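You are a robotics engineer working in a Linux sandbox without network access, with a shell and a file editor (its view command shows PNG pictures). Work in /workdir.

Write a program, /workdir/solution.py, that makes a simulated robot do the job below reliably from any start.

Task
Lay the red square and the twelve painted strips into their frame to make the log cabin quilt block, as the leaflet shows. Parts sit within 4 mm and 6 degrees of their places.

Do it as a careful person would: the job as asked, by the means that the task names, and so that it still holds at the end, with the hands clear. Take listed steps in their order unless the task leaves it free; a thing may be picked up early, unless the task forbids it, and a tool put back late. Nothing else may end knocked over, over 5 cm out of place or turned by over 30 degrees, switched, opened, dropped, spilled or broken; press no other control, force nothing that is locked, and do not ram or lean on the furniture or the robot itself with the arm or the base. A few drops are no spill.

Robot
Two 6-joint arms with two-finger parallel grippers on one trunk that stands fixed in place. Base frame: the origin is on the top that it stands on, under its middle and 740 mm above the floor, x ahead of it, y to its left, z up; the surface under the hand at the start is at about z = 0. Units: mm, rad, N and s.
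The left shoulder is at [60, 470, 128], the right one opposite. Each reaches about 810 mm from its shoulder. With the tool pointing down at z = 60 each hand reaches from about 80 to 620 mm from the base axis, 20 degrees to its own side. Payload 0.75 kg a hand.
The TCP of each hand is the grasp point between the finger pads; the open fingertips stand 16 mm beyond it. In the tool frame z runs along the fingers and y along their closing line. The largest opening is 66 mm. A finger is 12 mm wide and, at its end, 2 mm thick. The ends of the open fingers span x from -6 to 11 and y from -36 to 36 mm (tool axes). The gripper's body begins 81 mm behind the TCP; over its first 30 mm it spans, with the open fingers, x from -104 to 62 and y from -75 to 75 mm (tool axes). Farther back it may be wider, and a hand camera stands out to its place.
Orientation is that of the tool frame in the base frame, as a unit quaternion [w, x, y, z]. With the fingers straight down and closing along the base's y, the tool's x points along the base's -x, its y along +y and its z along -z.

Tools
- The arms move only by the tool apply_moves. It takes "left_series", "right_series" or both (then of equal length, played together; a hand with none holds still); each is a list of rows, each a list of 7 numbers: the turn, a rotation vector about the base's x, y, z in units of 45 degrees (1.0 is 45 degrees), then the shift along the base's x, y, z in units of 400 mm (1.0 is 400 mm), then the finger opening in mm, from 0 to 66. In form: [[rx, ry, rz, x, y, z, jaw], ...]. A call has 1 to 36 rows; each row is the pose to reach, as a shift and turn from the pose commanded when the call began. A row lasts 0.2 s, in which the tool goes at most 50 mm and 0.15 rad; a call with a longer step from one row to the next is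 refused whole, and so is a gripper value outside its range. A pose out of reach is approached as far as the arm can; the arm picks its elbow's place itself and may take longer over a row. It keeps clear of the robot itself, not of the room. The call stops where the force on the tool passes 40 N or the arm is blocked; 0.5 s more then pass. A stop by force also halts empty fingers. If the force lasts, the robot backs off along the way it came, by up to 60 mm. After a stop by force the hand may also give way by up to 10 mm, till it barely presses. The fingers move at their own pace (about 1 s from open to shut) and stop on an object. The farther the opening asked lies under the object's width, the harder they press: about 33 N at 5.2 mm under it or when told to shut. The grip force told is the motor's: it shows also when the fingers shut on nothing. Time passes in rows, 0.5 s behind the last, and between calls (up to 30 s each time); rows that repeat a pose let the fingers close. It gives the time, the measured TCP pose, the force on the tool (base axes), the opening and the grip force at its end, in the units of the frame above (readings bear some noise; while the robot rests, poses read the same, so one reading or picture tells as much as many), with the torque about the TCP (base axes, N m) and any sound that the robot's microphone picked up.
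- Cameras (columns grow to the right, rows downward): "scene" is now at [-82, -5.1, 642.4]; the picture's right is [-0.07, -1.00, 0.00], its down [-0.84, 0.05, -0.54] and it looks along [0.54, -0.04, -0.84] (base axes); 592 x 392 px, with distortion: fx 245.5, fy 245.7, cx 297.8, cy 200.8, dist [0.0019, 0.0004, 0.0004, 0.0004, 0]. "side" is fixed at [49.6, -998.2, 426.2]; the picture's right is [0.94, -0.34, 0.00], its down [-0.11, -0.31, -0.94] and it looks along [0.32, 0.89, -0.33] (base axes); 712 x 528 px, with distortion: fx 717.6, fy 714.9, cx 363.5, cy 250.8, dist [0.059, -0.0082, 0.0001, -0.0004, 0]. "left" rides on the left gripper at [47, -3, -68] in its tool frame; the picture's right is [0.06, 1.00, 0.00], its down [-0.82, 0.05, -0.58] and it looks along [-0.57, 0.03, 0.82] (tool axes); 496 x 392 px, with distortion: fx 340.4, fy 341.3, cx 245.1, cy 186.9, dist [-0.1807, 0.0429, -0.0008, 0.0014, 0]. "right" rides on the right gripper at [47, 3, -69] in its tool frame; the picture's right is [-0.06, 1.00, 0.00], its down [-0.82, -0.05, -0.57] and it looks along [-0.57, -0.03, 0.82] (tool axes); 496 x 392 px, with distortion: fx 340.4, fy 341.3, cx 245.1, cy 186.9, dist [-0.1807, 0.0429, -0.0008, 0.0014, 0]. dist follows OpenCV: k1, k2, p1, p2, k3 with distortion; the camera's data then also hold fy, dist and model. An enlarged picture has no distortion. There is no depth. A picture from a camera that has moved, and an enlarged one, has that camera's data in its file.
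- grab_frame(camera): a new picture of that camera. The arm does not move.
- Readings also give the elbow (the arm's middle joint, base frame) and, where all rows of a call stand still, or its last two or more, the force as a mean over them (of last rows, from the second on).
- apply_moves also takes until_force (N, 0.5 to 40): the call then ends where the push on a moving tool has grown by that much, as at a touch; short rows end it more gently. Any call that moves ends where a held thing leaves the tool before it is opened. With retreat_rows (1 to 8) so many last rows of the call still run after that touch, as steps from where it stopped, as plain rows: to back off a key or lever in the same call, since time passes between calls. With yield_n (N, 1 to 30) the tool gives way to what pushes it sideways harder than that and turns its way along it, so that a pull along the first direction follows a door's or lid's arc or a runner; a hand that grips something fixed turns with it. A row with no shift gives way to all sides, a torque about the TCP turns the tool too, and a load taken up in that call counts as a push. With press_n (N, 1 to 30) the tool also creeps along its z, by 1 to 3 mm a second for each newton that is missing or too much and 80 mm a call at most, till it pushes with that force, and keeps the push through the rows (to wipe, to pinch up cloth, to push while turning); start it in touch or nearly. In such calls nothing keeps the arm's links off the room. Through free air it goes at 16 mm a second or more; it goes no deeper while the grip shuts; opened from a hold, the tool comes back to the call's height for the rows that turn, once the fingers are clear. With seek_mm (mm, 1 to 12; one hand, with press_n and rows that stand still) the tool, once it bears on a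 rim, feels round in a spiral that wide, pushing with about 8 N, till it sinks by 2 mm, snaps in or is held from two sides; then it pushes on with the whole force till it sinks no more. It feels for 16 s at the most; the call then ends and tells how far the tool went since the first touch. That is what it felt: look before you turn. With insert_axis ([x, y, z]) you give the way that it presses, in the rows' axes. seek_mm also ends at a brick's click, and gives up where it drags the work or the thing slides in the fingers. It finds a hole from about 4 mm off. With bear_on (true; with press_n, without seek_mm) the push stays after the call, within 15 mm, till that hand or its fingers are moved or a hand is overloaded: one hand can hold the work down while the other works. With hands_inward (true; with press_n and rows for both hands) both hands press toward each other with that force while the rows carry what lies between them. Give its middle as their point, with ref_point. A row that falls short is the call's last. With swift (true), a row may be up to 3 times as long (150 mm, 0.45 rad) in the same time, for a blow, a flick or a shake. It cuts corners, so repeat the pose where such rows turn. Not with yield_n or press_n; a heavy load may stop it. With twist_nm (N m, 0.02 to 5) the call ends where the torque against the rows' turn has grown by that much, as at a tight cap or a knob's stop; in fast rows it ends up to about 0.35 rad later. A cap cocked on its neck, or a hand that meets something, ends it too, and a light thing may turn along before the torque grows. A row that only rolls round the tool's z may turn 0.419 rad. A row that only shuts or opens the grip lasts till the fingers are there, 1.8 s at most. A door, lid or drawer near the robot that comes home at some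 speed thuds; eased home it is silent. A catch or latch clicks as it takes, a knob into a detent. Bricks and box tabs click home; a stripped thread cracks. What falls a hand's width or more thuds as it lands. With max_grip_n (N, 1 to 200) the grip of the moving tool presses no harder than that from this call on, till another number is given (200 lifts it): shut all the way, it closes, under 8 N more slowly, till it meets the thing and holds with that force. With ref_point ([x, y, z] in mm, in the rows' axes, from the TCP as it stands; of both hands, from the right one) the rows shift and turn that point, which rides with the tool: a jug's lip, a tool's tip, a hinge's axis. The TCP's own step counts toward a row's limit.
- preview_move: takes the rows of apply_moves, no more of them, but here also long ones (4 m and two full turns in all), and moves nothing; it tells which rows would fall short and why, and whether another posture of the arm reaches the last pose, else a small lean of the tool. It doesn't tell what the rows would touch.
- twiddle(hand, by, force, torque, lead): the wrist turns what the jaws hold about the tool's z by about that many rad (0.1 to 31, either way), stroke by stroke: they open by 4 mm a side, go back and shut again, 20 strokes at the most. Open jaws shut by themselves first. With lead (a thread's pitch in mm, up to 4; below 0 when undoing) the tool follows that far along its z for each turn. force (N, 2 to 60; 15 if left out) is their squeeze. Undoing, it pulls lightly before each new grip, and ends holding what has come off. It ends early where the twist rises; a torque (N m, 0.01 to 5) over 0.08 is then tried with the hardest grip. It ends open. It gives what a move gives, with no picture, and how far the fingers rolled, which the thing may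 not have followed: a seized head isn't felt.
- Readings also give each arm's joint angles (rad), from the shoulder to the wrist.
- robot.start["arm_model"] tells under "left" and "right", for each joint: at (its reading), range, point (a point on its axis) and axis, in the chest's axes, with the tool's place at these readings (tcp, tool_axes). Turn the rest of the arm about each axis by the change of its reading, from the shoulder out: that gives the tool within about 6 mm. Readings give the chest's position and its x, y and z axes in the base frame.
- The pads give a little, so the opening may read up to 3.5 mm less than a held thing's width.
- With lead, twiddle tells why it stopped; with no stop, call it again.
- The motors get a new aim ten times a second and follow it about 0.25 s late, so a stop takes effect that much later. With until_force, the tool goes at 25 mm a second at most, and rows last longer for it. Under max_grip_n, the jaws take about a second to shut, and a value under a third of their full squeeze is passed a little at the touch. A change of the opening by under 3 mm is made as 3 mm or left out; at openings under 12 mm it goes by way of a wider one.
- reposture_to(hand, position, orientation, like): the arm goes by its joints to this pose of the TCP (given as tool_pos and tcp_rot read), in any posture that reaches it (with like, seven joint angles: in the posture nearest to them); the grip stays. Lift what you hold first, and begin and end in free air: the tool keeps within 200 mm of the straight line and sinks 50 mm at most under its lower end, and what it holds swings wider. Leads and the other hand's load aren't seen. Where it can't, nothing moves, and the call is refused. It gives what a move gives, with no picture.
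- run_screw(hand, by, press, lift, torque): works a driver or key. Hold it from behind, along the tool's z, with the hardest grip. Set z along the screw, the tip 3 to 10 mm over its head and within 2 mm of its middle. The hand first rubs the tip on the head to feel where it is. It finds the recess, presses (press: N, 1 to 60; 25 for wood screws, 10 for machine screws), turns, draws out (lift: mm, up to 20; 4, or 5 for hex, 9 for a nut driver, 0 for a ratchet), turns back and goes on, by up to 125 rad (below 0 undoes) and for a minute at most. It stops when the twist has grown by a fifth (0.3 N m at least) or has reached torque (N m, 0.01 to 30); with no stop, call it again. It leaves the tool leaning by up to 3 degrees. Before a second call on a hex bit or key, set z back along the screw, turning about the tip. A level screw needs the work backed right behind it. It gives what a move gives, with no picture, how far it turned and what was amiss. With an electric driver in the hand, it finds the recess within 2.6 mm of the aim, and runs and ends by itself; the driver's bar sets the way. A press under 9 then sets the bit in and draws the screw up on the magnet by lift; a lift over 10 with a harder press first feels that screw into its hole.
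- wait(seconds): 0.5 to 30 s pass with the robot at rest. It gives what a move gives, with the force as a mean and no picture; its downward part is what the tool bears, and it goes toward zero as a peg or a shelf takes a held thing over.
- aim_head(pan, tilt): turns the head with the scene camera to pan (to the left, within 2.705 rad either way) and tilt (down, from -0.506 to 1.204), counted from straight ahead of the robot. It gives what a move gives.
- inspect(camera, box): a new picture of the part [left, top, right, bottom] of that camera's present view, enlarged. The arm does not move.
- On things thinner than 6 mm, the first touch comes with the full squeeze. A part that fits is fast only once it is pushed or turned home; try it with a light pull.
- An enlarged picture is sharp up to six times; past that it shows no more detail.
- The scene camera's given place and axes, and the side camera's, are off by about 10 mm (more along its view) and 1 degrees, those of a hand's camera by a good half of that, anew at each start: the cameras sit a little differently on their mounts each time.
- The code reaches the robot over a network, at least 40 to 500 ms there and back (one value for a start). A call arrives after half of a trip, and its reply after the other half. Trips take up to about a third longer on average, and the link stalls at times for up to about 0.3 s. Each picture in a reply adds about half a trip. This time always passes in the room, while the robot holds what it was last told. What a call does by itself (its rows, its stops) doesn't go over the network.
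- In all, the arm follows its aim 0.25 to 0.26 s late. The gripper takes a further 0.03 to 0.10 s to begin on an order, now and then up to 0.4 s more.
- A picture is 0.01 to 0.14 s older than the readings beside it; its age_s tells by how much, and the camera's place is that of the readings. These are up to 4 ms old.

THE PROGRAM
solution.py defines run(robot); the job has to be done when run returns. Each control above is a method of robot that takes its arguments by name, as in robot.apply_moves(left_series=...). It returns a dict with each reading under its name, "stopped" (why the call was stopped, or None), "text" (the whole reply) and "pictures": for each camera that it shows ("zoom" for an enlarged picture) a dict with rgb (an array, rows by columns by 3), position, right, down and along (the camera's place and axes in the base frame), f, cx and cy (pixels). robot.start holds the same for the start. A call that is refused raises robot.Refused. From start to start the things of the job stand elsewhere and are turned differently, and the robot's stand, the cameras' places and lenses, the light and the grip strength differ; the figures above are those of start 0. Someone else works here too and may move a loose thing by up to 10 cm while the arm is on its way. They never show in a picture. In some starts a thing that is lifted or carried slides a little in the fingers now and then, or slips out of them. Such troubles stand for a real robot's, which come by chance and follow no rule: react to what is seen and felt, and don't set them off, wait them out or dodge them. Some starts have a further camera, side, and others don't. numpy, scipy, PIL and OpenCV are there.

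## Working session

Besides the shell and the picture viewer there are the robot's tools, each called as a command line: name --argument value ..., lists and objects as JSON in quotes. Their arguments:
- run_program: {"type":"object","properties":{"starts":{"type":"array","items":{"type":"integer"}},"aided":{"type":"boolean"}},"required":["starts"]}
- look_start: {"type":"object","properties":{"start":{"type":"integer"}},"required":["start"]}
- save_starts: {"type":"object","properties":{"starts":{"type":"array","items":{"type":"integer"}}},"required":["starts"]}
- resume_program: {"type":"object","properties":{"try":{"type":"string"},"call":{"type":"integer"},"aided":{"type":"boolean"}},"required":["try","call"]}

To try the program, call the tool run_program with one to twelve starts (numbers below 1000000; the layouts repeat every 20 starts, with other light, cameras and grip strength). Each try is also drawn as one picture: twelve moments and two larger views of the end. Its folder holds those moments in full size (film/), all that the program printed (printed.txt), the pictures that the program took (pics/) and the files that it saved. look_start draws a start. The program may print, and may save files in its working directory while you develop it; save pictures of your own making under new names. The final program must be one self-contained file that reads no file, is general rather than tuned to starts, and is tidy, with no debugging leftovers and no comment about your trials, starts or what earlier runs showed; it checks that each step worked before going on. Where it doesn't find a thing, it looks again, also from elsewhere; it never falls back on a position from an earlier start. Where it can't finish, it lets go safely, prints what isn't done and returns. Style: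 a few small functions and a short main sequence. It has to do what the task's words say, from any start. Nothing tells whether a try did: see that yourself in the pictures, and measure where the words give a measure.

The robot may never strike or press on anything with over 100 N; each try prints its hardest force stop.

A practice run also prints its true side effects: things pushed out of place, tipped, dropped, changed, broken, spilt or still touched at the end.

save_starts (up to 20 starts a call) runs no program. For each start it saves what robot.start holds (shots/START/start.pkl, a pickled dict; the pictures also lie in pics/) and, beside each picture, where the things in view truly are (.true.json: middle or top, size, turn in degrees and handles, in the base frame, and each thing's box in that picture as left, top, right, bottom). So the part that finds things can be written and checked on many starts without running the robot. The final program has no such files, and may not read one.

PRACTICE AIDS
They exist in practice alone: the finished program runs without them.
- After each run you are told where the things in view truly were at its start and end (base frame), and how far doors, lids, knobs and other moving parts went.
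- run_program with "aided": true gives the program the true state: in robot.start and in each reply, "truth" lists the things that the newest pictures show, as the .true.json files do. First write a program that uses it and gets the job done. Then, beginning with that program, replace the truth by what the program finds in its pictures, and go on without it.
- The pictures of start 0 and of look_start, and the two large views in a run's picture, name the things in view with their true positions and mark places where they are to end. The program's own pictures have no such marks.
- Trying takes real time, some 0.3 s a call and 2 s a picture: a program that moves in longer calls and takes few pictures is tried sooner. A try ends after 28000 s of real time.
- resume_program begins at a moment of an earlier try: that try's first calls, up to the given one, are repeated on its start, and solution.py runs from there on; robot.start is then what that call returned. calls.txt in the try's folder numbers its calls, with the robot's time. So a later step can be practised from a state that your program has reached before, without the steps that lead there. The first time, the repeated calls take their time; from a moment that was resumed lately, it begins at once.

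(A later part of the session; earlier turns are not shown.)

run_program --starts '[101,105,106,108,109,111,115,117,119,110,103,107]' --aided true

```text
start 101: the program ran to its end; ended at 11 s after 2 calls; force stops 0; side effects: none; picture: runs/007_start101/film.png
truly, at the start (base frame, mm): quilt block frame middle [314.0, 34.0, 23.0], turned 4.0 degrees; center square middle [204.0, 218.0, 21.0], turned 32.0 degrees; short cream strip middle [192.0, -183.0, 21.0], turned -22.0 degrees; long cream strip middle [230.0, 366.0, 21.0], turned -128.0 degrees; short teal strip middle [246.0, -303.0, 21.0], turned -178.0 degrees; long teal strip middle [483.0, -422.0, 21.0], turned -131.0 degrees; short yellow strip middle [435.0, 180.0, 21.0], turned 178.0 degrees; long yellow strip middle [380.0, -165.0, 21.0], turned 165.0 degrees; short blue strip middle [435.0, 235.0, 21.0], turned -178.0 degrees; long blue strip middle [341.0, -451.0, 11.0], turned -2.0 degrees; short pink strip middle [440.0, 290.0, 21.0], turned -179.0 degrees; long pink strip middle [450.0, -215.0, 21.0], turned 179.0 degrees; short purple strip middle [489.0, 375.0, 21.0], turned 176.0 degrees; long purple strip middle [492.0, -328.0, 21.0], turned -175.0 degrees; barn quilt project board middle [375.0, 10.0, 7.0], turned -90.0 degrees; log cabin leaflet middle [705.0, 11.0, 133.0], turned -92.0 degrees
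truly, at the end (base frame, mm): quilt block frame middle [314.0, 34.0, 23.0], turned 4.0 degrees; center square middle [204.0, 218.0, 21.0], turned 32.0 degrees; short cream strip middle [192.0, -183.0, 21.0], turned -22.0 degrees; long cream strip middle [230.0, 366.0, 21.0], turned -128.0 degrees; short teal strip middle [246.0, -303.0, 21.0], turned -178.0 degrees; long teal strip middle [483.0, -422.0, 21.0], turned -131.0 degrees; short yellow strip middle [435.0, 180.0, 21.0], turned 178.0 degrees; long yellow strip middle [380.0, -165.0, 21.0], turned 165.0 degrees; short blue strip middle [435.0, 235.0, 21.0], turned -178.0 degrees; long blue strip middle [341.0, -451.0, 11.0], turned -2.0 degrees; short pink strip middle [440.0, 290.0, 21.0], turned -179.0 degrees; long pink strip middle [450.0, -215.0, 21.0], turned 179.0 degrees; short purple strip middle [489.0, 375.0, 21.0], turned 176.0 degrees; long purple strip middle [492.0, -328.0, 21.0], turned -175.0 degrees; red cloth weight middle [663.0, 338.0, 50.0], turned 90.0 degrees; loom shuttle middle [630.0, -693.0, 109.0], turned -90.0 degrees
Traceback (most recent call last):
  File "solution.py", line 906, in run
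    _run(rec)
    ~~~~^^^^^
  File "solution.py", line 914, in _run
    job.survey()
    ~~~~~~~~~~^^
  File "solution.py", line 873, in new
    out = old(self, *a, **k)
  File "solution.py", line 679, in survey
    views = self.scene_views()
  File "solution.py", line 637, in scene_views
    self.use(None)
    ~~~~~~~~^^^^^^
  File "solution.py", line 633, in use
    arm.rise()
    ^^^^^^^^
AttributeError: 'NoneType' object has no attribute 'rise'
[2 11s] cpu 0.16544739599999997

start 105: the program ran to its end; ended at 11 s after 2 calls; force stops 0; side effects: none; picture: runs/007_start105/film.png
truly, at the start (base frame, mm): quilt block frame middle [390.0, -90.0, 23.0], turned 90.0 degrees; center square middle [241.0, 88.0, 21.0], turned 131.0 degrees; short cream strip middle [237.0, -123.0, 21.0], turned 129.0 degrees; long cream strip middle [205.0, 166.0, 21.0], turned 43.0 degrees; short teal strip middle [186.0, -285.0, 21.0], turned 160.0 degrees; long teal strip middle [430.0, -539.0, 18.0], turned 147.0 degrees; short yellow strip middle [378.0, 59.0, 21.0], turned -174.0 degrees; long yellow strip middle [435.0, -260.0, 21.0], turned 180.0 degrees; short blue strip middle [463.0, 267.0, 21.0], turned 125.0 degrees; long blue strip middle [440.0, -370.0, 21.0], turned -178.0 degrees; short pink strip middle [549.0, -90.0, 21.0], turned 82.0 degrees; long pink strip middle [450.0, -315.0, 21.0], turned 179.0 degrees; short purple strip middle [316.0, 288.0, 21.0], turned 180.0 degrees; long purple strip middle [405.0, -425.0, 21.0], turned 179.0 degrees; barn quilt project board middle [375.0, -90.0, 7.0], turned -90.0 degrees; log cabin leaflet middle [704.0, -105.0, 133.0], turned -88.0 degrees
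truly, at the end (base frame, mm): quilt block frame middle [390.0, -90.0, 23.0], turned 90.0 degrees; center square middle [241.0, 88.0, 21.0], turned 131.0 degrees; short cream strip middle [237.0, -123.0, 21.0], turned 129.0 degrees; long cream strip middle [205.0, 166.0, 21.0], turned 43.0 degrees; short teal strip middle [186.0, -285.0, 21.0], turned 160.0 degrees; long teal strip middle [430.0, -539.0, 18.0], turned 147.0 degrees; short yellow strip middle [378.0, 59.0, 21.0], turned -174.0 degrees; long yellow strip middle [435.0, -260.0, 21.0], turned 180.0 degrees; short blue strip middle [463.0, 267.0, 21.0], turned 125.0 degrees; long blue strip middle [440.0, -370.0, 21.0], turned -178.0 degrees; short pink strip middle [549.0, -90.0, 21.0], turned 82.0 degrees; long pink strip middle [450.0, -315.0, 21.0], turned 179.0 degrees; short purple strip middle [316.0, 288.0, 21.0], turned 180.0 degrees; long purple strip middle [405.0, -425.0, 21.0], turned 179.0 degrees; dress form middle [650.0, 620.0, 424.0], turned to -0.0 degrees (shut 0.0, open 360.0); barn quilt project board middle [375.0, -90.0, 7.0], turned -90.0 degrees
truly, parts that move: dress form turns from 0 (shut) to 360 (open) degrees: -0 at the start, -0 to -0 on the way, -0 at the end
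Traceback (most recent call last):
  File "solution.py", line 906, in run
    _run(rec)
    ~~~~^^^^^
  File "solution.py", line 914, in _run
    job.survey()
    ~~~~~~~~~~^^
  File "solution.py", line 873, in new
    out = old(self, *a, **k)
  File "solution.py", line 679, in survey
    views = self.scene_views()
  File "solution.py", line 637, in scene_views
    self.use(None)
    ~~~~~~~~^^^^^^
  File "solution.py", line 633, in use
    arm.rise()
    ^^^^^^^^
AttributeError: 'NoneType' object has no attribute 'rise'
[2 10s] cpu 0.15023583399999998

start 106: the program ran to its end; ended at 10 s after 2 calls; force stops 0; side effects: none; picture: runs/007_start106/film.png
truly, at the start (base frame, mm): quilt block frame middle [390.0, -90.0, 23.0], turned 90.0 degrees; center square middle [252.0, 243.0, 21.0], turned -114.0 degrees; short cream strip middle [214.0, -288.0, 21.0], turned -122.0 degrees; long cream strip middle [197.0, 61.0, 21.0], turned -63.0 degrees; short teal strip middle [244.0, -392.0, 21.0], turned 53.0 degrees; long teal strip middle [380.0, -514.0, 21.0], turned 84.0 degrees; short yellow strip middle [507.0, 41.0, 21.0], turned -1.0 degrees; long yellow strip middle [435.0, -260.0, 21.0], turned 180.0 degrees; short blue strip middle [435.0, 135.0, 21.0], turned -178.0 degrees; long blue strip middle [433.0, -380.0, 21.0], turned -1.0 degrees; short pink strip middle [391.0, 232.0, 21.0], turned -170.0 degrees; long pink strip middle [442.0, -533.0, 20.0], turned 79.0 degrees; short purple strip middle [341.0, 354.0, 20.0], turned -90.0 degrees; long purple strip middle [323.0, -392.0, 21.0], turned 78.0 degrees; barn quilt project board middle [375.0, -90.0, 7.0], turned -90.0 degrees; log cabin leaflet middle [696.0,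 -118.0, 133.0], turned -90.0 degrees
truly, at the end (base frame, mm): quilt block frame middle [390.0, -90.0, 23.0], turned 90.0 degrees; center square middle [252.0, 243.0, 21.0], turned -114.0 degrees; short cream strip middle [214.0, -288.0, 21.0], turned -122.0 degrees; long cream strip middle [197.0, 61.0, 21.0], turned -63.0 degrees; short teal strip middle [244.0, -392.0, 21.0], turned 53.0 degrees; long teal strip middle [380.0, -514.0, 21.0], turned 84.0 degrees; short yellow strip middle [507.0, 41.0, 21.0], turned -1.0 degrees; long yellow strip middle [435.0, -260.0, 21.0], turned 180.0 degrees; short blue strip middle [435.0, 135.0, 21.0], turned -178.0 degrees; long blue strip middle [433.0, -380.0, 21.0], turned -1.0 degrees; short pink strip middle [391.0, 232.0, 21.0], turned -170.0 degrees; long pink strip middle [442.0, -533.0, 20.0], turned 79.0 degrees; short purple strip middle [341.0, 354.0, 20.0], turned -90.0 degrees; long purple strip middle [323.0, -392.0, 21.0], turned 78.0 degrees; dress form middle [650.0, 620.0, 424.0], turned to -0.0 degrees (shut 0.0, open 360.0); barn quilt project board middle [375.0, -90.0, 7.0], turned -90.0 degrees
truly, parts that move: dress form turns from 0 (shut) to 360 (open) degrees: -0 at the start, -0 to -0 on the way, -0 at the end
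Traceback (most recent call last):
  File "solution.py", line 906, in run
    _run(rec)
    ~~~~^^^^^
  File "solution.py", line 914, in _run
    job.survey()
    ~~~~~~~~~~^^
  File "solution.py", line 873, in new
    out = old(self, *a, **k)
  File "solution.py", line 679, in survey
    views = self.scene_views()
  File "solution.py", line 637, in scene_views
    self.use(None)
    ~~~~~~~~^^^^^^
  File "solution.py", line 633, in use
    arm.rise()
    ^^^^^^^^
AttributeError: 'NoneType' object has no attribute 'rise'
[2 10s] cpu 0.161257225

start 108: the program ran to its end; ended at 10 s after 2 calls; force stops 0; side effects: none; picture: runs/007_start108/film.png
truly, at the start (base frame, mm): quilt block frame middle [390.0, -90.0, 23.0], turned 90.0 degrees; center square middle [298.0, 146.0, 21.0], turned -35.0 degrees; short cream strip middle [231.0, -283.0, 21.0], turned -164.0 degrees; long cream strip middle [230.0, -44.0, 21.0], turned 109.0 degrees; short teal strip middle [190.0, -340.0, 21.0], turned 169.0 degrees; long teal strip middle [446.0, -535.0, 19.0], turned 141.0 degrees; short yellow strip middle [420.0, 62.0, 21.0], turned 160.0 degrees; long yellow strip middle [340.0, -301.0, 21.0], turned -99.0 degrees; short blue strip middle [435.0, 135.0, 21.0], turned -178.0 degrees; long blue strip middle [440.0, -370.0, 21.0], turned -178.0 degrees; short pink strip middle [413.0, 223.0, 21.0], turned -24.0 degrees; long pink strip middle [450.0, -315.0, 21.0], turned 179.0 degrees; short purple strip middle [395.0, 300.0, 21.0], turned -180.0 degrees; long purple strip middle [333.0, -451.0, 21.0], turned 6.0 degrees; barn quilt project board middle [375.0, -90.0, 7.0], turned -90.0 degrees; red cloth weight middle [663.0, 238.0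, 50.0], turned 90.0 degrees
truly, at the end (base frame, mm): quilt block frame middle [390.0, -90.0, 23.0], turned 90.0 degrees; center square middle [298.0, 146.0, 21.0], turned -35.0 degrees; short cream strip middle [231.0, -283.0, 21.0], turned -164.0 degrees; long cream strip middle [230.0, -44.0, 21.0], turned 109.0 degrees; short teal strip middle [190.0, -340.0, 21.0], turned 169.0 degrees; long teal strip middle [446.0, -535.0, 19.0], turned 141.0 degrees; short yellow strip middle [420.0, 62.0, 21.0], turned 160.0 degrees; long yellow strip middle [340.0, -301.0, 21.0], turned -99.0 degrees; short blue strip middle [435.0, 135.0, 21.0], turned -178.0 degrees; long blue strip middle [440.0, -370.0, 21.0], turned -178.0 degrees; short pink strip middle [413.0, 223.0, 21.0], turned -24.0 degrees; long pink strip middle [450.0, -315.0, 21.0], turned 179.0 degrees; short purple strip middle [395.0, 300.0, 21.0], turned -180.0 degrees; long purple strip middle [333.0, -451.0, 21.0], turned 6.0 degrees; dress form middle [650.0, 620.0, 424.0], turned to -0.0 degrees (shut 0.0, open 360.0); barn quilt project board middle [375.0, -90.0, 7.0], turned -90.0 degrees
truly, parts that move: dress form turns from 0 (shut) to 360 (open) degrees: -0 at the start, -0 to -0 on the way, -0 at the end
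Traceback (most recent call last):
  File "solution.py", line 906, in run
    _run(rec)
    ~~~~^^^^^
  File "solution.py", line 914, in _run
    job.survey()
    ~~~~~~~~~~^^
  File "solution.py", line 873, in new
    out = old(self, *a, **k)
  File "solution.py", line 679, in survey
    views = self.scene_views()
  File "solution.py", line 637, in scene_views
    self.use(None)
    ~~~~~~~~^^^^^^
  File "solution.py", line 633, in use
    arm.rise()
    ^^^^^^^^
AttributeError: 'NoneType' object has no attribute 'rise'
[2 10s] cpu 0.15787924999999997

start 109: the program ran to its end; ended at 9 s after 2 calls; force stops 0; side effects: none; picture: runs/007_start109/film.png
truly, at the start (base frame, mm): quilt block frame middle [428.0, -17.0, 23.0], turned -175.0 degrees; center square middle [204.0, 106.0, 21.0], turned 119.0 degrees; short cream strip middle [233.0, -186.0, 21.0], turned -171.0 degrees; long cream strip middle [199.0, 208.0, 21.0], turned 68.0 degrees; short teal strip middle [230.0, -115.0, 21.0], turned -73.0 degrees; long teal strip middle [399.0, -473.0, 21.0], turned -118.0 degrees; short yellow strip middle [316.0, 169.0, 21.0], turned 32.0 degrees; long yellow strip middle [436.0, -193.0, 21.0], turned 176.0 degrees; short blue strip middle [435.0, 185.0, 21.0], turned -178.0 degrees; long blue strip middle [440.0, -320.0, 21.0], turned -178.0 degrees; short pink strip middle [378.0, 301.0, 21.0], turned -6.0 degrees; long pink strip middle [450.0, -265.0, 21.0], turned 179.0 degrees; short purple strip middle [395.0, 350.0, 21.0], turned -180.0 degrees; long purple strip middle [405.0, -375.0, 21.0], turned 179.0 degrees; barn quilt project board middle [375.0, -40.0, 7.0], turned -90.0 degrees; red cloth weight middle [663.0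, 288.0, 50.0], turned 90.0 degrees
truly, at the end (base frame, mm): quilt block frame middle [428.0, -17.0, 23.0], turned -175.0 degrees; center square middle [204.0, 106.0, 21.0], turned 119.0 degrees; short cream strip middle [233.0, -186.0, 21.0], turned -171.0 degrees; long cream strip middle [199.0, 208.0, 21.0], turned 68.0 degrees; short teal strip middle [230.0, -115.0, 21.0], turned -73.0 degrees; long teal strip middle [399.0, -473.0, 21.0], turned -118.0 degrees; short yellow strip middle [316.0, 169.0, 21.0], turned 32.0 degrees; long yellow strip middle [436.0, -193.0, 21.0], turned 176.0 degrees; short blue strip middle [435.0, 185.0, 21.0], turned -178.0 degrees; long blue strip middle [440.0, -320.0, 21.0], turned -178.0 degrees; short pink strip middle [378.0, 301.0, 21.0], turned -6.0 degrees; long pink strip middle [450.0, -265.0, 21.0], turned 179.0 degrees; short purple strip middle [395.0, 350.0, 21.0], turned -180.0 degrees; long purple strip middle [405.0, -375.0, 21.0], turned 179.0 degrees; red cloth weight middle [663.0, 288.0, 50.0], turned 90.0 degrees; dress form middle [650.0, 670.0, 424.0], turned to -0.0 degrees (shut 0.0, open 360.0)
truly, parts that move: dress form turns from 0 (shut) to 360 (open) degrees: -0 at the start, -0 to -0 on the way, -0 at the end
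Traceback (most recent call last):
  File "solution.py", line 906, in run
    _run(rec)
    ~~~~^^^^^
  File "solution.py", line 914, in _run
    job.survey()
    ~~~~~~~~~~^^
  File "solution.py", line 873, in new
    out = old(self, *a, **k)
  File "solution.py", line 679, in survey
    views = self.scene_views()
  File "solution.py", line 637, in scene_views
    self.use(None)
    ~~~~~~~~^^^^^^
  File "solution.py", line 633, in use
    arm.rise()
    ^^^^^^^^
AttributeError: 'NoneType' object has no attribute 'rise'
[2 8s] cpu 0.159731383

start 111: the program ran to its end; ended at 10 s after 2 calls; force stops 0; side effects: none; picture: runs/007_start111/film.png
truly, at the start (base frame, mm): quilt block frame middle [424.0, -116.0, 23.0], turned 173.0 degrees; center square middle [222.0, 70.0, 21.0], turned -15.0 degrees; short cream strip middle [190.0, -76.0, 21.0], turned 86.0 degrees; long cream strip middle [225.0, 255.0, 21.0], turned -139.0 degrees; short teal strip middle [216.0, -214.0, 21.0], turned 40.0 degrees; long teal strip middle [527.0, -441.0, 21.0], turned 103.0 degrees; short yellow strip middle [397.0, 57.0, 21.0], turned -136.0 degrees; long yellow strip middle [376.0, -275.0, 21.0], turned 10.0 degrees; short blue strip middle [449.0, 193.0, 21.0], turned 131.0 degrees; long blue strip middle [345.0, -374.0, 21.0], turned -168.0 degrees; short pink strip middle [535.0, 183.0, 21.0], turned -105.0 degrees; long pink strip middle [420.0, -542.0, 16.0], turned -11.0 degrees; short purple strip middle [327.0, 333.0, 21.0], turned -117.0 degrees; long purple strip middle [405.0, -425.0, 21.0], turned 179.0 degrees; barn quilt project board middle [375.0, -90.0, 7.0], turned -90.0 degrees; red cloth weight middle [663.0, 238.0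, 50.0], turned 90.0 degrees
truly, at the end (base frame, mm): quilt block frame middle [424.0, -116.0, 23.0], turned 173.0 degrees; center square middle [222.0, 70.0, 21.0], turned -15.0 degrees; short cream strip middle [190.0, -76.0, 21.0], turned 86.0 degrees; long cream strip middle [225.0, 255.0, 21.0], turned -139.0 degrees; short teal strip middle [216.0, -214.0, 21.0], turned 40.0 degrees; long teal strip middle [527.0, -441.0, 21.0], turned 103.0 degrees; short yellow strip middle [397.0, 57.0, 21.0], turned -136.0 degrees; long yellow strip middle [376.0, -275.0, 21.0], turned 10.0 degrees; short blue strip middle [449.0, 193.0, 21.0], turned 131.0 degrees; long blue strip middle [345.0, -374.0, 21.0], turned -168.0 degrees; short pink strip middle [535.0, 183.0, 21.0], turned -105.0 degrees; long pink strip middle [420.0, -542.0, 16.0], turned -11.0 degrees; short purple strip middle [327.0, 333.0, 21.0], turned -117.0 degrees; long purple strip middle [405.0, -425.0, 21.0], turned 179.0 degrees; dress form middle [650.0, 620.0, 424.0], turned to -0.0 degrees (shut 0.0, open 360.0); barn quilt project board middle [375.0, -90.0, 7.0], turned -90.0 degrees
truly, parts that move: dress form turns from 0 (shut) to 360 (open) degrees: -0 at the start, -0 to -0 on the way, -0 at the end
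Traceback (most recent call last):
  File "solution.py", line 906, in run
    _run(rec)
    ~~~~^^^^^
  File "solution.py", line 914, in _run
    job.survey()
    ~~~~~~~~~~^^
  File "solution.py", line 873, in new
    out = old(self, *a, **k)
  File "solution.py", line 679, in survey
    views = self.scene_views()
  File "solution.py", line 637, in scene_views
    self.use(None)
    ~~~~~~~~^^^^^^
  File "solution.py", line 633, in use
    arm.rise()
    ^^^^^^^^
AttributeError: 'NoneType' object has no attribute 'rise'
[2 10s] cpu 0.15020092499999999

start 115: the program ran to its end; ended at 9 s after 2 calls; force stops 0; side effects: none; picture: runs/007_start115/film.png
truly, at the start (base frame, mm): quilt block frame middle [411.0, -83.0, 23.0], turned 82.0 degrees; center square middle [181.0, 57.0, 19.0], turned 81.0 degrees; short cream strip middle [225.0, -259.0, 21.0], turned 64.0 degrees; long cream strip middle [235.0, 195.0, 21.0], turned 28.0 degrees; short teal strip middle [234.0, -333.0, 21.0], turned -180.0 degrees; long teal strip middle [438.0, -536.0, 19.0], turned -123.0 degrees; short yellow strip middle [509.0, 75.0, 21.0], turned -156.0 degrees; long yellow strip middle [508.0, -230.0, 21.0], turned -179.0 degrees; short blue strip middle [435.0, 135.0, 21.0], turned -178.0 degrees; long blue strip middle [489.0, -379.0, 21.0], turned 178.0 degrees; short pink strip middle [506.0, 241.0, 21.0], turned 28.0 degrees; long pink strip middle [419.0, -319.0, 21.0], turned -11.0 degrees; short purple strip middle [328.0, 274.0, 21.0], turned -88.0 degrees; long purple strip middle [405.0, -425.0, 21.0], turned 179.0 degrees; barn quilt project board middle [375.0, -90.0, 7.0], turned -90.0 degrees; red cloth weight middle [663.0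, 238.0, 50.0], turned 90.0 degrees
truly, at the end (base frame, mm): quilt block frame middle [411.0, -83.0, 23.0], turned 82.0 degrees; center square middle [181.0, 57.0, 19.0], turned 81.0 degrees; short cream strip middle [225.0, -259.0, 21.0], turned 64.0 degrees; long cream strip middle [235.0, 195.0, 21.0], turned 28.0 degrees; short teal strip middle [234.0, -333.0, 21.0], turned -180.0 degrees; long teal strip middle [438.0, -536.0, 19.0], turned -123.0 degrees; short yellow strip middle [509.0, 75.0, 21.0], turned -156.0 degrees; long yellow strip middle [508.0, -230.0, 21.0], turned -179.0 degrees; short blue strip middle [435.0, 135.0, 21.0], turned -178.0 degrees; long blue strip middle [489.0, -379.0, 21.0], turned 178.0 degrees; short pink strip middle [506.0, 241.0, 21.0], turned 28.0 degrees; long pink strip middle [419.0, -319.0, 21.0], turned -11.0 degrees; short purple strip middle [328.0, 274.0, 21.0], turned -88.0 degrees; long purple strip middle [405.0, -425.0, 21.0], turned 179.0 degrees; dress form middle [650.0, 620.0, 424.0], turned to -0.0 degrees (shut 0.0, open 360.0); barn quilt project board middle [375.0, -90.0, 7.0], turned -90.0 degrees
truly, parts that move: dress form turns from 0 (shut) to 360 (open) degrees: -0 at the start, -0 to -0 on the way, -0 at the end
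Traceback (most recent call last):
  File "solution.py", line 906, in run
    _run(rec)
    ~~~~^^^^^
  File "solution.py", line 914, in _run
    job.survey()
    ~~~~~~~~~~^^
  File "solution.py", line 873, in new
    out = old(self, *a, **k)
  File "solution.py", line 679, in survey
    views = self.scene_views()
  File "solution.py", line 637, in scene_views
    self.use(None)
    ~~~~~~~~^^^^^^
  File "solution.py", line 633, in use
    arm.rise()
    ^^^^^^^^
AttributeError: 'NoneType' object has no attribute 'rise'
[2 9s] cpu 0.14596603200000002

start 117: the program ran to its end; ended at 11 s after 2 calls; force stops 0; side effects: none; picture: runs/007_start117/film.png
truly, at the start (base frame, mm): quilt block frame middle [390.0, 10.0, 23.0], turned 90.0 degrees; center square middle [220.0, 322.0, 21.0], turned -130.0 degrees; short cream strip middle [245.0, -117.0, 21.0], turned 129.0 degrees; long cream strip middle [217.0, 216.0, 21.0], turned 93.0 degrees; short teal strip middle [186.0, -54.0, 21.0], turned -109.0 degrees; long teal strip middle [321.0, -328.0, 21.0], turned -146.0 degrees; short yellow strip middle [528.0, 34.0, 21.0], turned -76.0 degrees; long yellow strip middle [381.0, -154.0, 21.0], turned -169.0 degrees; short blue strip middle [435.0, 235.0, 21.0], turned -178.0 degrees; long blue strip middle [469.0, -303.0, 21.0], turned -176.0 degrees; short pink strip middle [440.0, 290.0, 21.0], turned -179.0 degrees; long pink strip middle [410.0, -223.0, 21.0], turned -178.0 degrees; short purple strip middle [395.0, 400.0, 21.0], turned -180.0 degrees; long purple strip middle [452.0, -440.0, 17.0], turned -10.0 degrees; barn quilt project board middle [375.0, 10.0, 7.0], turned -90.0 degrees
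truly, at the end (base frame, mm): quilt block frame middle [390.0, 10.0, 23.0], turned 90.0 degrees; center square middle [220.0, 322.0, 21.0], turned -130.0 degrees; short cream strip middle [245.0, -117.0, 21.0], turned 129.0 degrees; long cream strip middle [217.0, 216.0, 21.0], turned 93.0 degrees; short teal strip middle [186.0, -54.0, 21.0], turned -109.0 degrees; long teal strip middle [321.0, -328.0, 21.0], turned -146.0 degrees; short yellow strip middle [528.0, 34.0, 21.0], turned -76.0 degrees; long yellow strip middle [381.0, -154.0, 21.0], turned -169.0 degrees; short blue strip middle [435.0, 235.0, 21.0], turned -178.0 degrees; long blue strip middle [469.0, -303.0, 21.0], turned -176.0 degrees; short pink strip middle [440.0, 290.0, 21.0], turned -179.0 degrees; long pink strip middle [410.0, -223.0, 21.0], turned -178.0 degrees; short purple strip middle [395.0, 400.0, 21.0], turned -180.0 degrees; long purple strip middle [452.0, -440.0, 17.0], turned -10.0 degrees; red cloth weight middle [663.0, 338.0, 50.0], turned 90.0 degrees; loom shuttle middle [630.0, -693.0, 109.0], turned -90.0 degrees
Traceback (most recent call last):
  File "solution.py", line 906, in run
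    _run(rec)
    ~~~~^^^^^
  File "solution.py", line 914, in _run
    job.survey()
    ~~~~~~~~~~^^
  File "solution.py", line 873, in new
    out = old(self, *a, **k)
  File "solution.py", line 679, in survey
    views = self.scene_views()
  File "solution.py", line 637, in scene_views
    self.use(None)
    ~~~~~~~~^^^^^^
  File "solution.py", line 633, in use
    arm.rise()
    ^^^^^^^^
AttributeError: 'NoneType' object has no attribute 'rise'
[2 11s] cpu 0.162034633

start 119: the program ran to its end; ended at 10 s after 2 calls; force stops 0; side effects: none; picture: runs/007_start119/film.png
truly, at the start (base frame, mm): quilt block frame middle [390.0, -90.0, 23.0], turned 90.0 degrees; center square middle [244.0, 291.0, 21.0], turned -44.0 degrees; short cream strip middle [220.0, -232.0, 21.0], turned -13.0 degrees; long cream strip middle [253.0, 96.0, 21.0], turned -144.0 degrees; short teal strip middle [290.0, -247.0, 21.0], turned -174.0 degrees; long teal strip middle [387.0, -499.0, 21.0], turned 44.0 degrees; short yellow strip middle [329.0, 97.0, 21.0], turned 103.0 degrees; long yellow strip middle [435.0, -260.0, 21.0], turned 180.0 degrees; short blue strip middle [435.0, 135.0, 21.0], turned -178.0 degrees; long blue strip middle [440.0, -370.0, 21.0], turned -178.0 degrees; short pink strip middle [550.0, 92.0, 21.0], turned -91.0 degrees; long pink strip middle [450.0, -315.0, 21.0], turned 179.0 degrees; short purple strip middle [376.0, 275.0, 21.0], turned 180.0 degrees; long purple strip middle [405.0, -425.0, 21.0], turned 179.0 degrees; barn quilt project board middle [375.0, -90.0, 7.0], turned -90.0 degrees; red cloth weight middle [663.0, 238.0, 50.0], turned 90.0 degrees
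truly, at the end (base frame, mm): quilt block frame middle [390.0, -90.0, 23.0], turned 90.0 degrees; center square middle [244.0, 291.0, 21.0], turned -44.0 degrees; short cream strip middle [220.0, -232.0, 21.0], turned -13.0 degrees; long cream strip middle [253.0, 96.0, 21.0], turned -144.0 degrees; short teal strip middle [290.0, -247.0, 21.0], turned -174.0 degrees; long teal strip middle [387.0, -499.0, 21.0], turned 44.0 degrees; short yellow strip middle [329.0, 97.0, 21.0], turned 103.0 degrees; long yellow strip middle [435.0, -260.0, 21.0], turned 180.0 degrees; short blue strip middle [435.0, 135.0, 21.0], turned -178.0 degrees; long blue strip middle [440.0, -370.0, 21.0], turned -178.0 degrees; short pink strip middle [550.0, 92.0, 21.0], turned -91.0 degrees; long pink strip middle [450.0, -315.0, 21.0], turned 179.0 degrees; short purple strip middle [376.0, 275.0, 21.0], turned 180.0 degrees; long purple strip middle [405.0, -425.0, 21.0], turned 179.0 degrees; dress form middle [650.0, 620.0, 424.0], turned to -0.0 degrees (shut 0.0, open 360.0); barn quilt project board middle [375.0, -90.0, 7.0], turned -90.0 degrees
truly, parts that move: dress form turns from 0 (shut) to 360 (open) degrees: -0 at the start, -0 to -0 on the way, -0 at the end
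Traceback (most recent call last):
  File "solution.py", line 906, in run
    _run(rec)
    ~~~~^^^^^
  File "solution.py", line 914, in _run
    job.survey()
    ~~~~~~~~~~^^
  File "solution.py", line 873, in new
    out = old(self, *a, **k)
  File "solution.py", line 679, in survey
    views = self.scene_views()
  File "solution.py", line 637, in scene_views
    self.use(None)
    ~~~~~~~~^^^^^^
  File "solution.py", line 633, in use
    arm.rise()
    ^^^^^^^^
AttributeError: 'NoneType' object has no attribute 'rise'
[2 10s] cpu 0.14941167500000002

start 110: the program ran to its end; ended at 10 s after 2 calls; force stops 0; side effects: none; picture: runs/007_start110/film.png
truly, at the start (base frame, mm): quilt block frame middle [390.0, -90.0, 23.0], turned 90.0 degrees; center square middle [190.0, 203.0, 21.0], turned -129.0 degrees; short cream strip middle [266.0, -234.0, 21.0], turned 52.0 degrees; long cream strip middle [290.0, 262.0, 21.0], turned -6.0 degrees; short teal strip middle [257.0, -412.0, 21.0], turned 80.0 degrees; long teal strip middle [473.0, -521.0, 21.0], turned -61.0 degrees; short yellow strip middle [319.0, 117.0, 21.0], turned -157.0 degrees; long yellow strip middle [330.0, -299.0, 21.0], turned 82.0 degrees; short blue strip middle [541.0, -21.0, 21.0], turned -76.0 degrees; long blue strip middle [440.0, -370.0, 21.0], turned -178.0 degrees; short pink strip middle [440.0, 190.0, 21.0], turned -179.0 degrees; long pink strip middle [450.0, -315.0, 21.0], turned 179.0 degrees; short purple strip middle [485.0, 132.0, 21.0], turned 6.0 degrees; long purple strip middle [405.0, -425.0, 21.0], turned 179.0 degrees; barn quilt project board middle [375.0, -90.0, 7.0], turned -90.0 degrees; red cloth weight middle [663.0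, 238.0, 50.0], turned 90.0 degrees
truly, at the end (base frame, mm): quilt block frame middle [390.0, -90.0, 23.0], turned 90.0 degrees; center square middle [190.0, 203.0, 21.0], turned -129.0 degrees; short cream strip middle [266.0, -234.0, 21.0], turned 52.0 degrees; long cream strip middle [290.0, 262.0, 21.0], turned -6.0 degrees; short teal strip middle [257.0, -412.0, 21.0], turned 80.0 degrees; long teal strip middle [473.0, -521.0, 21.0], turned -61.0 degrees; short yellow strip middle [319.0, 117.0, 21.0], turned -157.0 degrees; long yellow strip middle [330.0, -299.0, 21.0], turned 82.0 degrees; short blue strip middle [541.0, -21.0, 21.0], turned -76.0 degrees; long blue strip middle [440.0, -370.0, 21.0], turned -178.0 degrees; short pink strip middle [440.0, 190.0, 21.0], turned -179.0 degrees; long pink strip middle [450.0, -315.0, 21.0], turned 179.0 degrees; short purple strip middle [485.0, 132.0, 21.0], turned 6.0 degrees; long purple strip middle [405.0, -425.0, 21.0], turned 179.0 degrees; dress form middle [650.0, 620.0, 424.0], turned to -0.0 degrees (shut 0.0, open 360.0); barn quilt project board middle [375.0, -90.0, 7.0], turned -90.0 degrees
truly, parts that move: dress form turns from 0 (shut) to 360 (open) degrees: -0 at the start, -0 to -0 on the way, -0 at the end
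Traceback (most recent call last):
  File "solution.py", line 906, in run
    _run(rec)
    ~~~~^^^^^
  File "solution.py", line 914, in _run
    job.survey()
    ~~~~~~~~~~^^
  File "solution.py", line 873, in new
    out = old(self, *a, **k)
  File "solution.py", line 679, in survey
    views = self.scene_views()
  File "solution.py", line 637, in scene_views
    self.use(None)
    ~~~~~~~~^^^^^^
  File "solution.py", line 633, in use
    arm.rise()
    ^^^^^^^^
AttributeError: 'NoneType' object has no attribute 'rise'
[2 10s] cpu 0.170315661

start 103: the program ran to its end; ended at 10 s after 2 calls; force stops 0; side effects: none; picture: runs/007_start103/film.png
truly, at the start (base frame, mm): quilt block frame middle [390.0, -90.0, 23.0], turned 90.0 degrees; center square middle [267.0, 152.0, 21.0], turned -122.0 degrees; short cream strip middle [208.0, -296.0, 21.0], turned -35.0 degrees; long cream strip middle [210.0, 33.0, 21.0], turned -68.0 degrees; short teal strip middle [217.0, -68.0, 21.0], turned -70.0 degrees; long teal strip middle [365.0, -497.0, 21.0], turned 22.0 degrees; short yellow strip middle [503.0, 81.0, 21.0], turned 7.0 degrees; long yellow strip middle [486.0, -260.0, 21.0], turned 180.0 degrees; short blue strip middle [435.0, 135.0, 21.0], turned -178.0 degrees; long blue strip middle [421.0, -318.0, 21.0], turned 164.0 degrees; short pink strip middle [356.0, 245.0, 21.0], turned -176.0 degrees; long pink strip middle [531.0, -389.0, 21.0], turned -90.0 degrees; short purple strip middle [395.0, 300.0, 21.0], turned -180.0 degrees; long purple strip middle [405.0, -425.0, 21.0], turned 179.0 degrees; barn quilt project board middle [375.0, -90.0, 7.0], turned -90.0 degrees; red cloth weight middle [663.0, 238.0,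 50.0], turned 90.0 degrees
truly, at the end (base frame, mm): quilt block frame middle [390.0, -90.0, 23.0], turned 90.0 degrees; center square middle [267.0, 152.0, 21.0], turned -122.0 degrees; short cream strip middle [208.0, -296.0, 21.0], turned -35.0 degrees; long cream strip middle [210.0, 33.0, 21.0], turned -68.0 degrees; short teal strip middle [217.0, -68.0, 21.0], turned -70.0 degrees; long teal strip middle [365.0, -497.0, 21.0], turned 22.0 degrees; short yellow strip middle [503.0, 81.0, 21.0], turned 7.0 degrees; long yellow strip middle [486.0, -260.0, 21.0], turned 180.0 degrees; short blue strip middle [435.0, 135.0, 21.0], turned -178.0 degrees; long blue strip middle [421.0, -318.0, 21.0], turned 164.0 degrees; short pink strip middle [356.0, 245.0, 21.0], turned -176.0 degrees; long pink strip middle [531.0, -389.0, 21.0], turned -90.0 degrees; short purple strip middle [395.0, 300.0, 21.0], turned -180.0 degrees; long purple strip middle [405.0, -425.0, 21.0], turned 179.0 degrees; dress form middle [650.0, 620.0, 424.0], turned to -0.0 degrees (shut 0.0, open 360.0); barn quilt project board middle [375.0, -90.0, 7.0], turned -90.0 degrees
truly, parts that move: dress form turns from 0 (shut) to 360 (open) degrees: -0 at the start, -0 to -0 on the way, -0 at the end
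Traceback (most recent call last):
  File "solution.py", line 906, in run
    _run(rec)
    ~~~~^^^^^
  File "solution.py", line 914, in _run
    job.survey()
    ~~~~~~~~~~^^
  File "solution.py", line 873, in new
    out = old(self, *a, **k)
  File "solution.py", line 679, in survey
    views = self.scene_views()
  File "solution.py", line 637, in scene_views
    self.use(None)
    ~~~~~~~~^^^^^^
  File "solution.py", line 633, in use
    arm.rise()
    ^^^^^^^^
AttributeError: 'NoneType' object has no attribute 'rise'
[2 10s] cpu 0.16158574399999998

start 107: the program ran to its end; ended at 10 s after 2 calls; force stops 0; side effects: none; picture: runs/007_start107/film.png
truly, at the start (base frame, mm): quilt block frame middle [426.0, -121.0, 23.0], turned -94.0 degrees; center square middle [206.0, 96.0, 21.0], turned 58.0 degrees; short cream strip middle [271.0, -133.0, 21.0], turned 91.0 degrees; long cream strip middle [219.0, 189.0, 21.0], turned -75.0 degrees; short teal strip middle [311.0, -445.0, 21.0], turned 75.0 degrees; long teal strip middle [471.0, -492.0, 21.0], turned 9.0 degrees; short yellow strip middle [416.0, 37.0, 21.0], turned 1.0 degrees; long yellow strip middle [435.0, -260.0, 21.0], turned 180.0 degrees; short blue strip middle [435.0, 135.0, 21.0], turned -178.0 degrees; long blue strip middle [440.0, -370.0, 21.0], turned -178.0 degrees; short pink strip middle [401.0, 215.0, 21.0], turned 13.0 degrees; long pink strip middle [450.0, -315.0, 21.0], turned 179.0 degrees; short purple strip middle [395.0, 300.0, 21.0], turned -180.0 degrees; long purple strip middle [462.0, -439.0, 21.0], turned -8.0 degrees; barn quilt project board middle [375.0, -90.0, 7.0], turned -90.0 degrees
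truly, at the end (base frame, mm): quilt block frame middle [426.0, -121.0, 23.0], turned -94.0 degrees; center square middle [206.0, 96.0, 21.0], turned 58.0 degrees; short cream strip middle [271.0, -133.0, 21.0], turned 91.0 degrees; long cream strip middle [219.0, 189.0, 21.0], turned -75.0 degrees; short teal strip middle [311.0, -445.0, 21.0], turned 75.0 degrees; long teal strip middle [471.0, -492.0, 21.0], turned 9.0 degrees; short yellow strip middle [416.0, 37.0, 21.0], turned 1.0 degrees; long yellow strip middle [435.0, -260.0, 21.0], turned 180.0 degrees; short blue strip middle [435.0, 135.0, 21.0], turned -178.0 degrees; long blue strip middle [440.0, -370.0, 21.0], turned -178.0 degrees; short pink strip middle [401.0, 215.0, 21.0], turned 13.0 degrees; long pink strip middle [450.0, -315.0, 21.0], turned 179.0 degrees; short purple strip middle [395.0, 300.0, 21.0], turned -180.0 degrees; long purple strip middle [462.0, -439.0, 21.0], turned -8.0 degrees; dress form middle [650.0, 620.0, 424.0], turned to -0.0 degrees (shut 0.0, open 360.0); barn quilt project board middle [375.0, -90.0, 7.0], turned -90.0 degrees
truly, parts that move: dress form turns from 0 (shut) to 360 (open) degrees: -0 at the start, -0 to -0 on the way, -0 at the end
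Traceback (most recent call last):
  File "solution.py", line 906, in run
    _run(rec)
    ~~~~^^^^^
  File "solution.py", line 914, in _run
    job.survey()
    ~~~~~~~~~~^^
  File "solution.py", line 873, in new
    out = old(self, *a, **k)
  File "solution.py", line 679, in survey
    views = self.scene_views()
  File "solution.py", line 637, in scene_views
    self.use(None)
    ~~~~~~~~^^^^^^
  File "solution.py", line 633, in use
    arm.rise()
    ^^^^^^^^
AttributeError: 'NoneType' object has no attribute 'rise'
[2 10s] cpu 0.152860877
```

```bash
cd /workdir; ls runs
```

```text
002_start0
003_start0
004_start0
005_start0
005_start13
006_start0
006_start13
007_start101
007_start103
007_start105
007_start106
007_start107
007_start108
007_start109
007_start110
007_start111
007_start115
007_start117
007_start119
```

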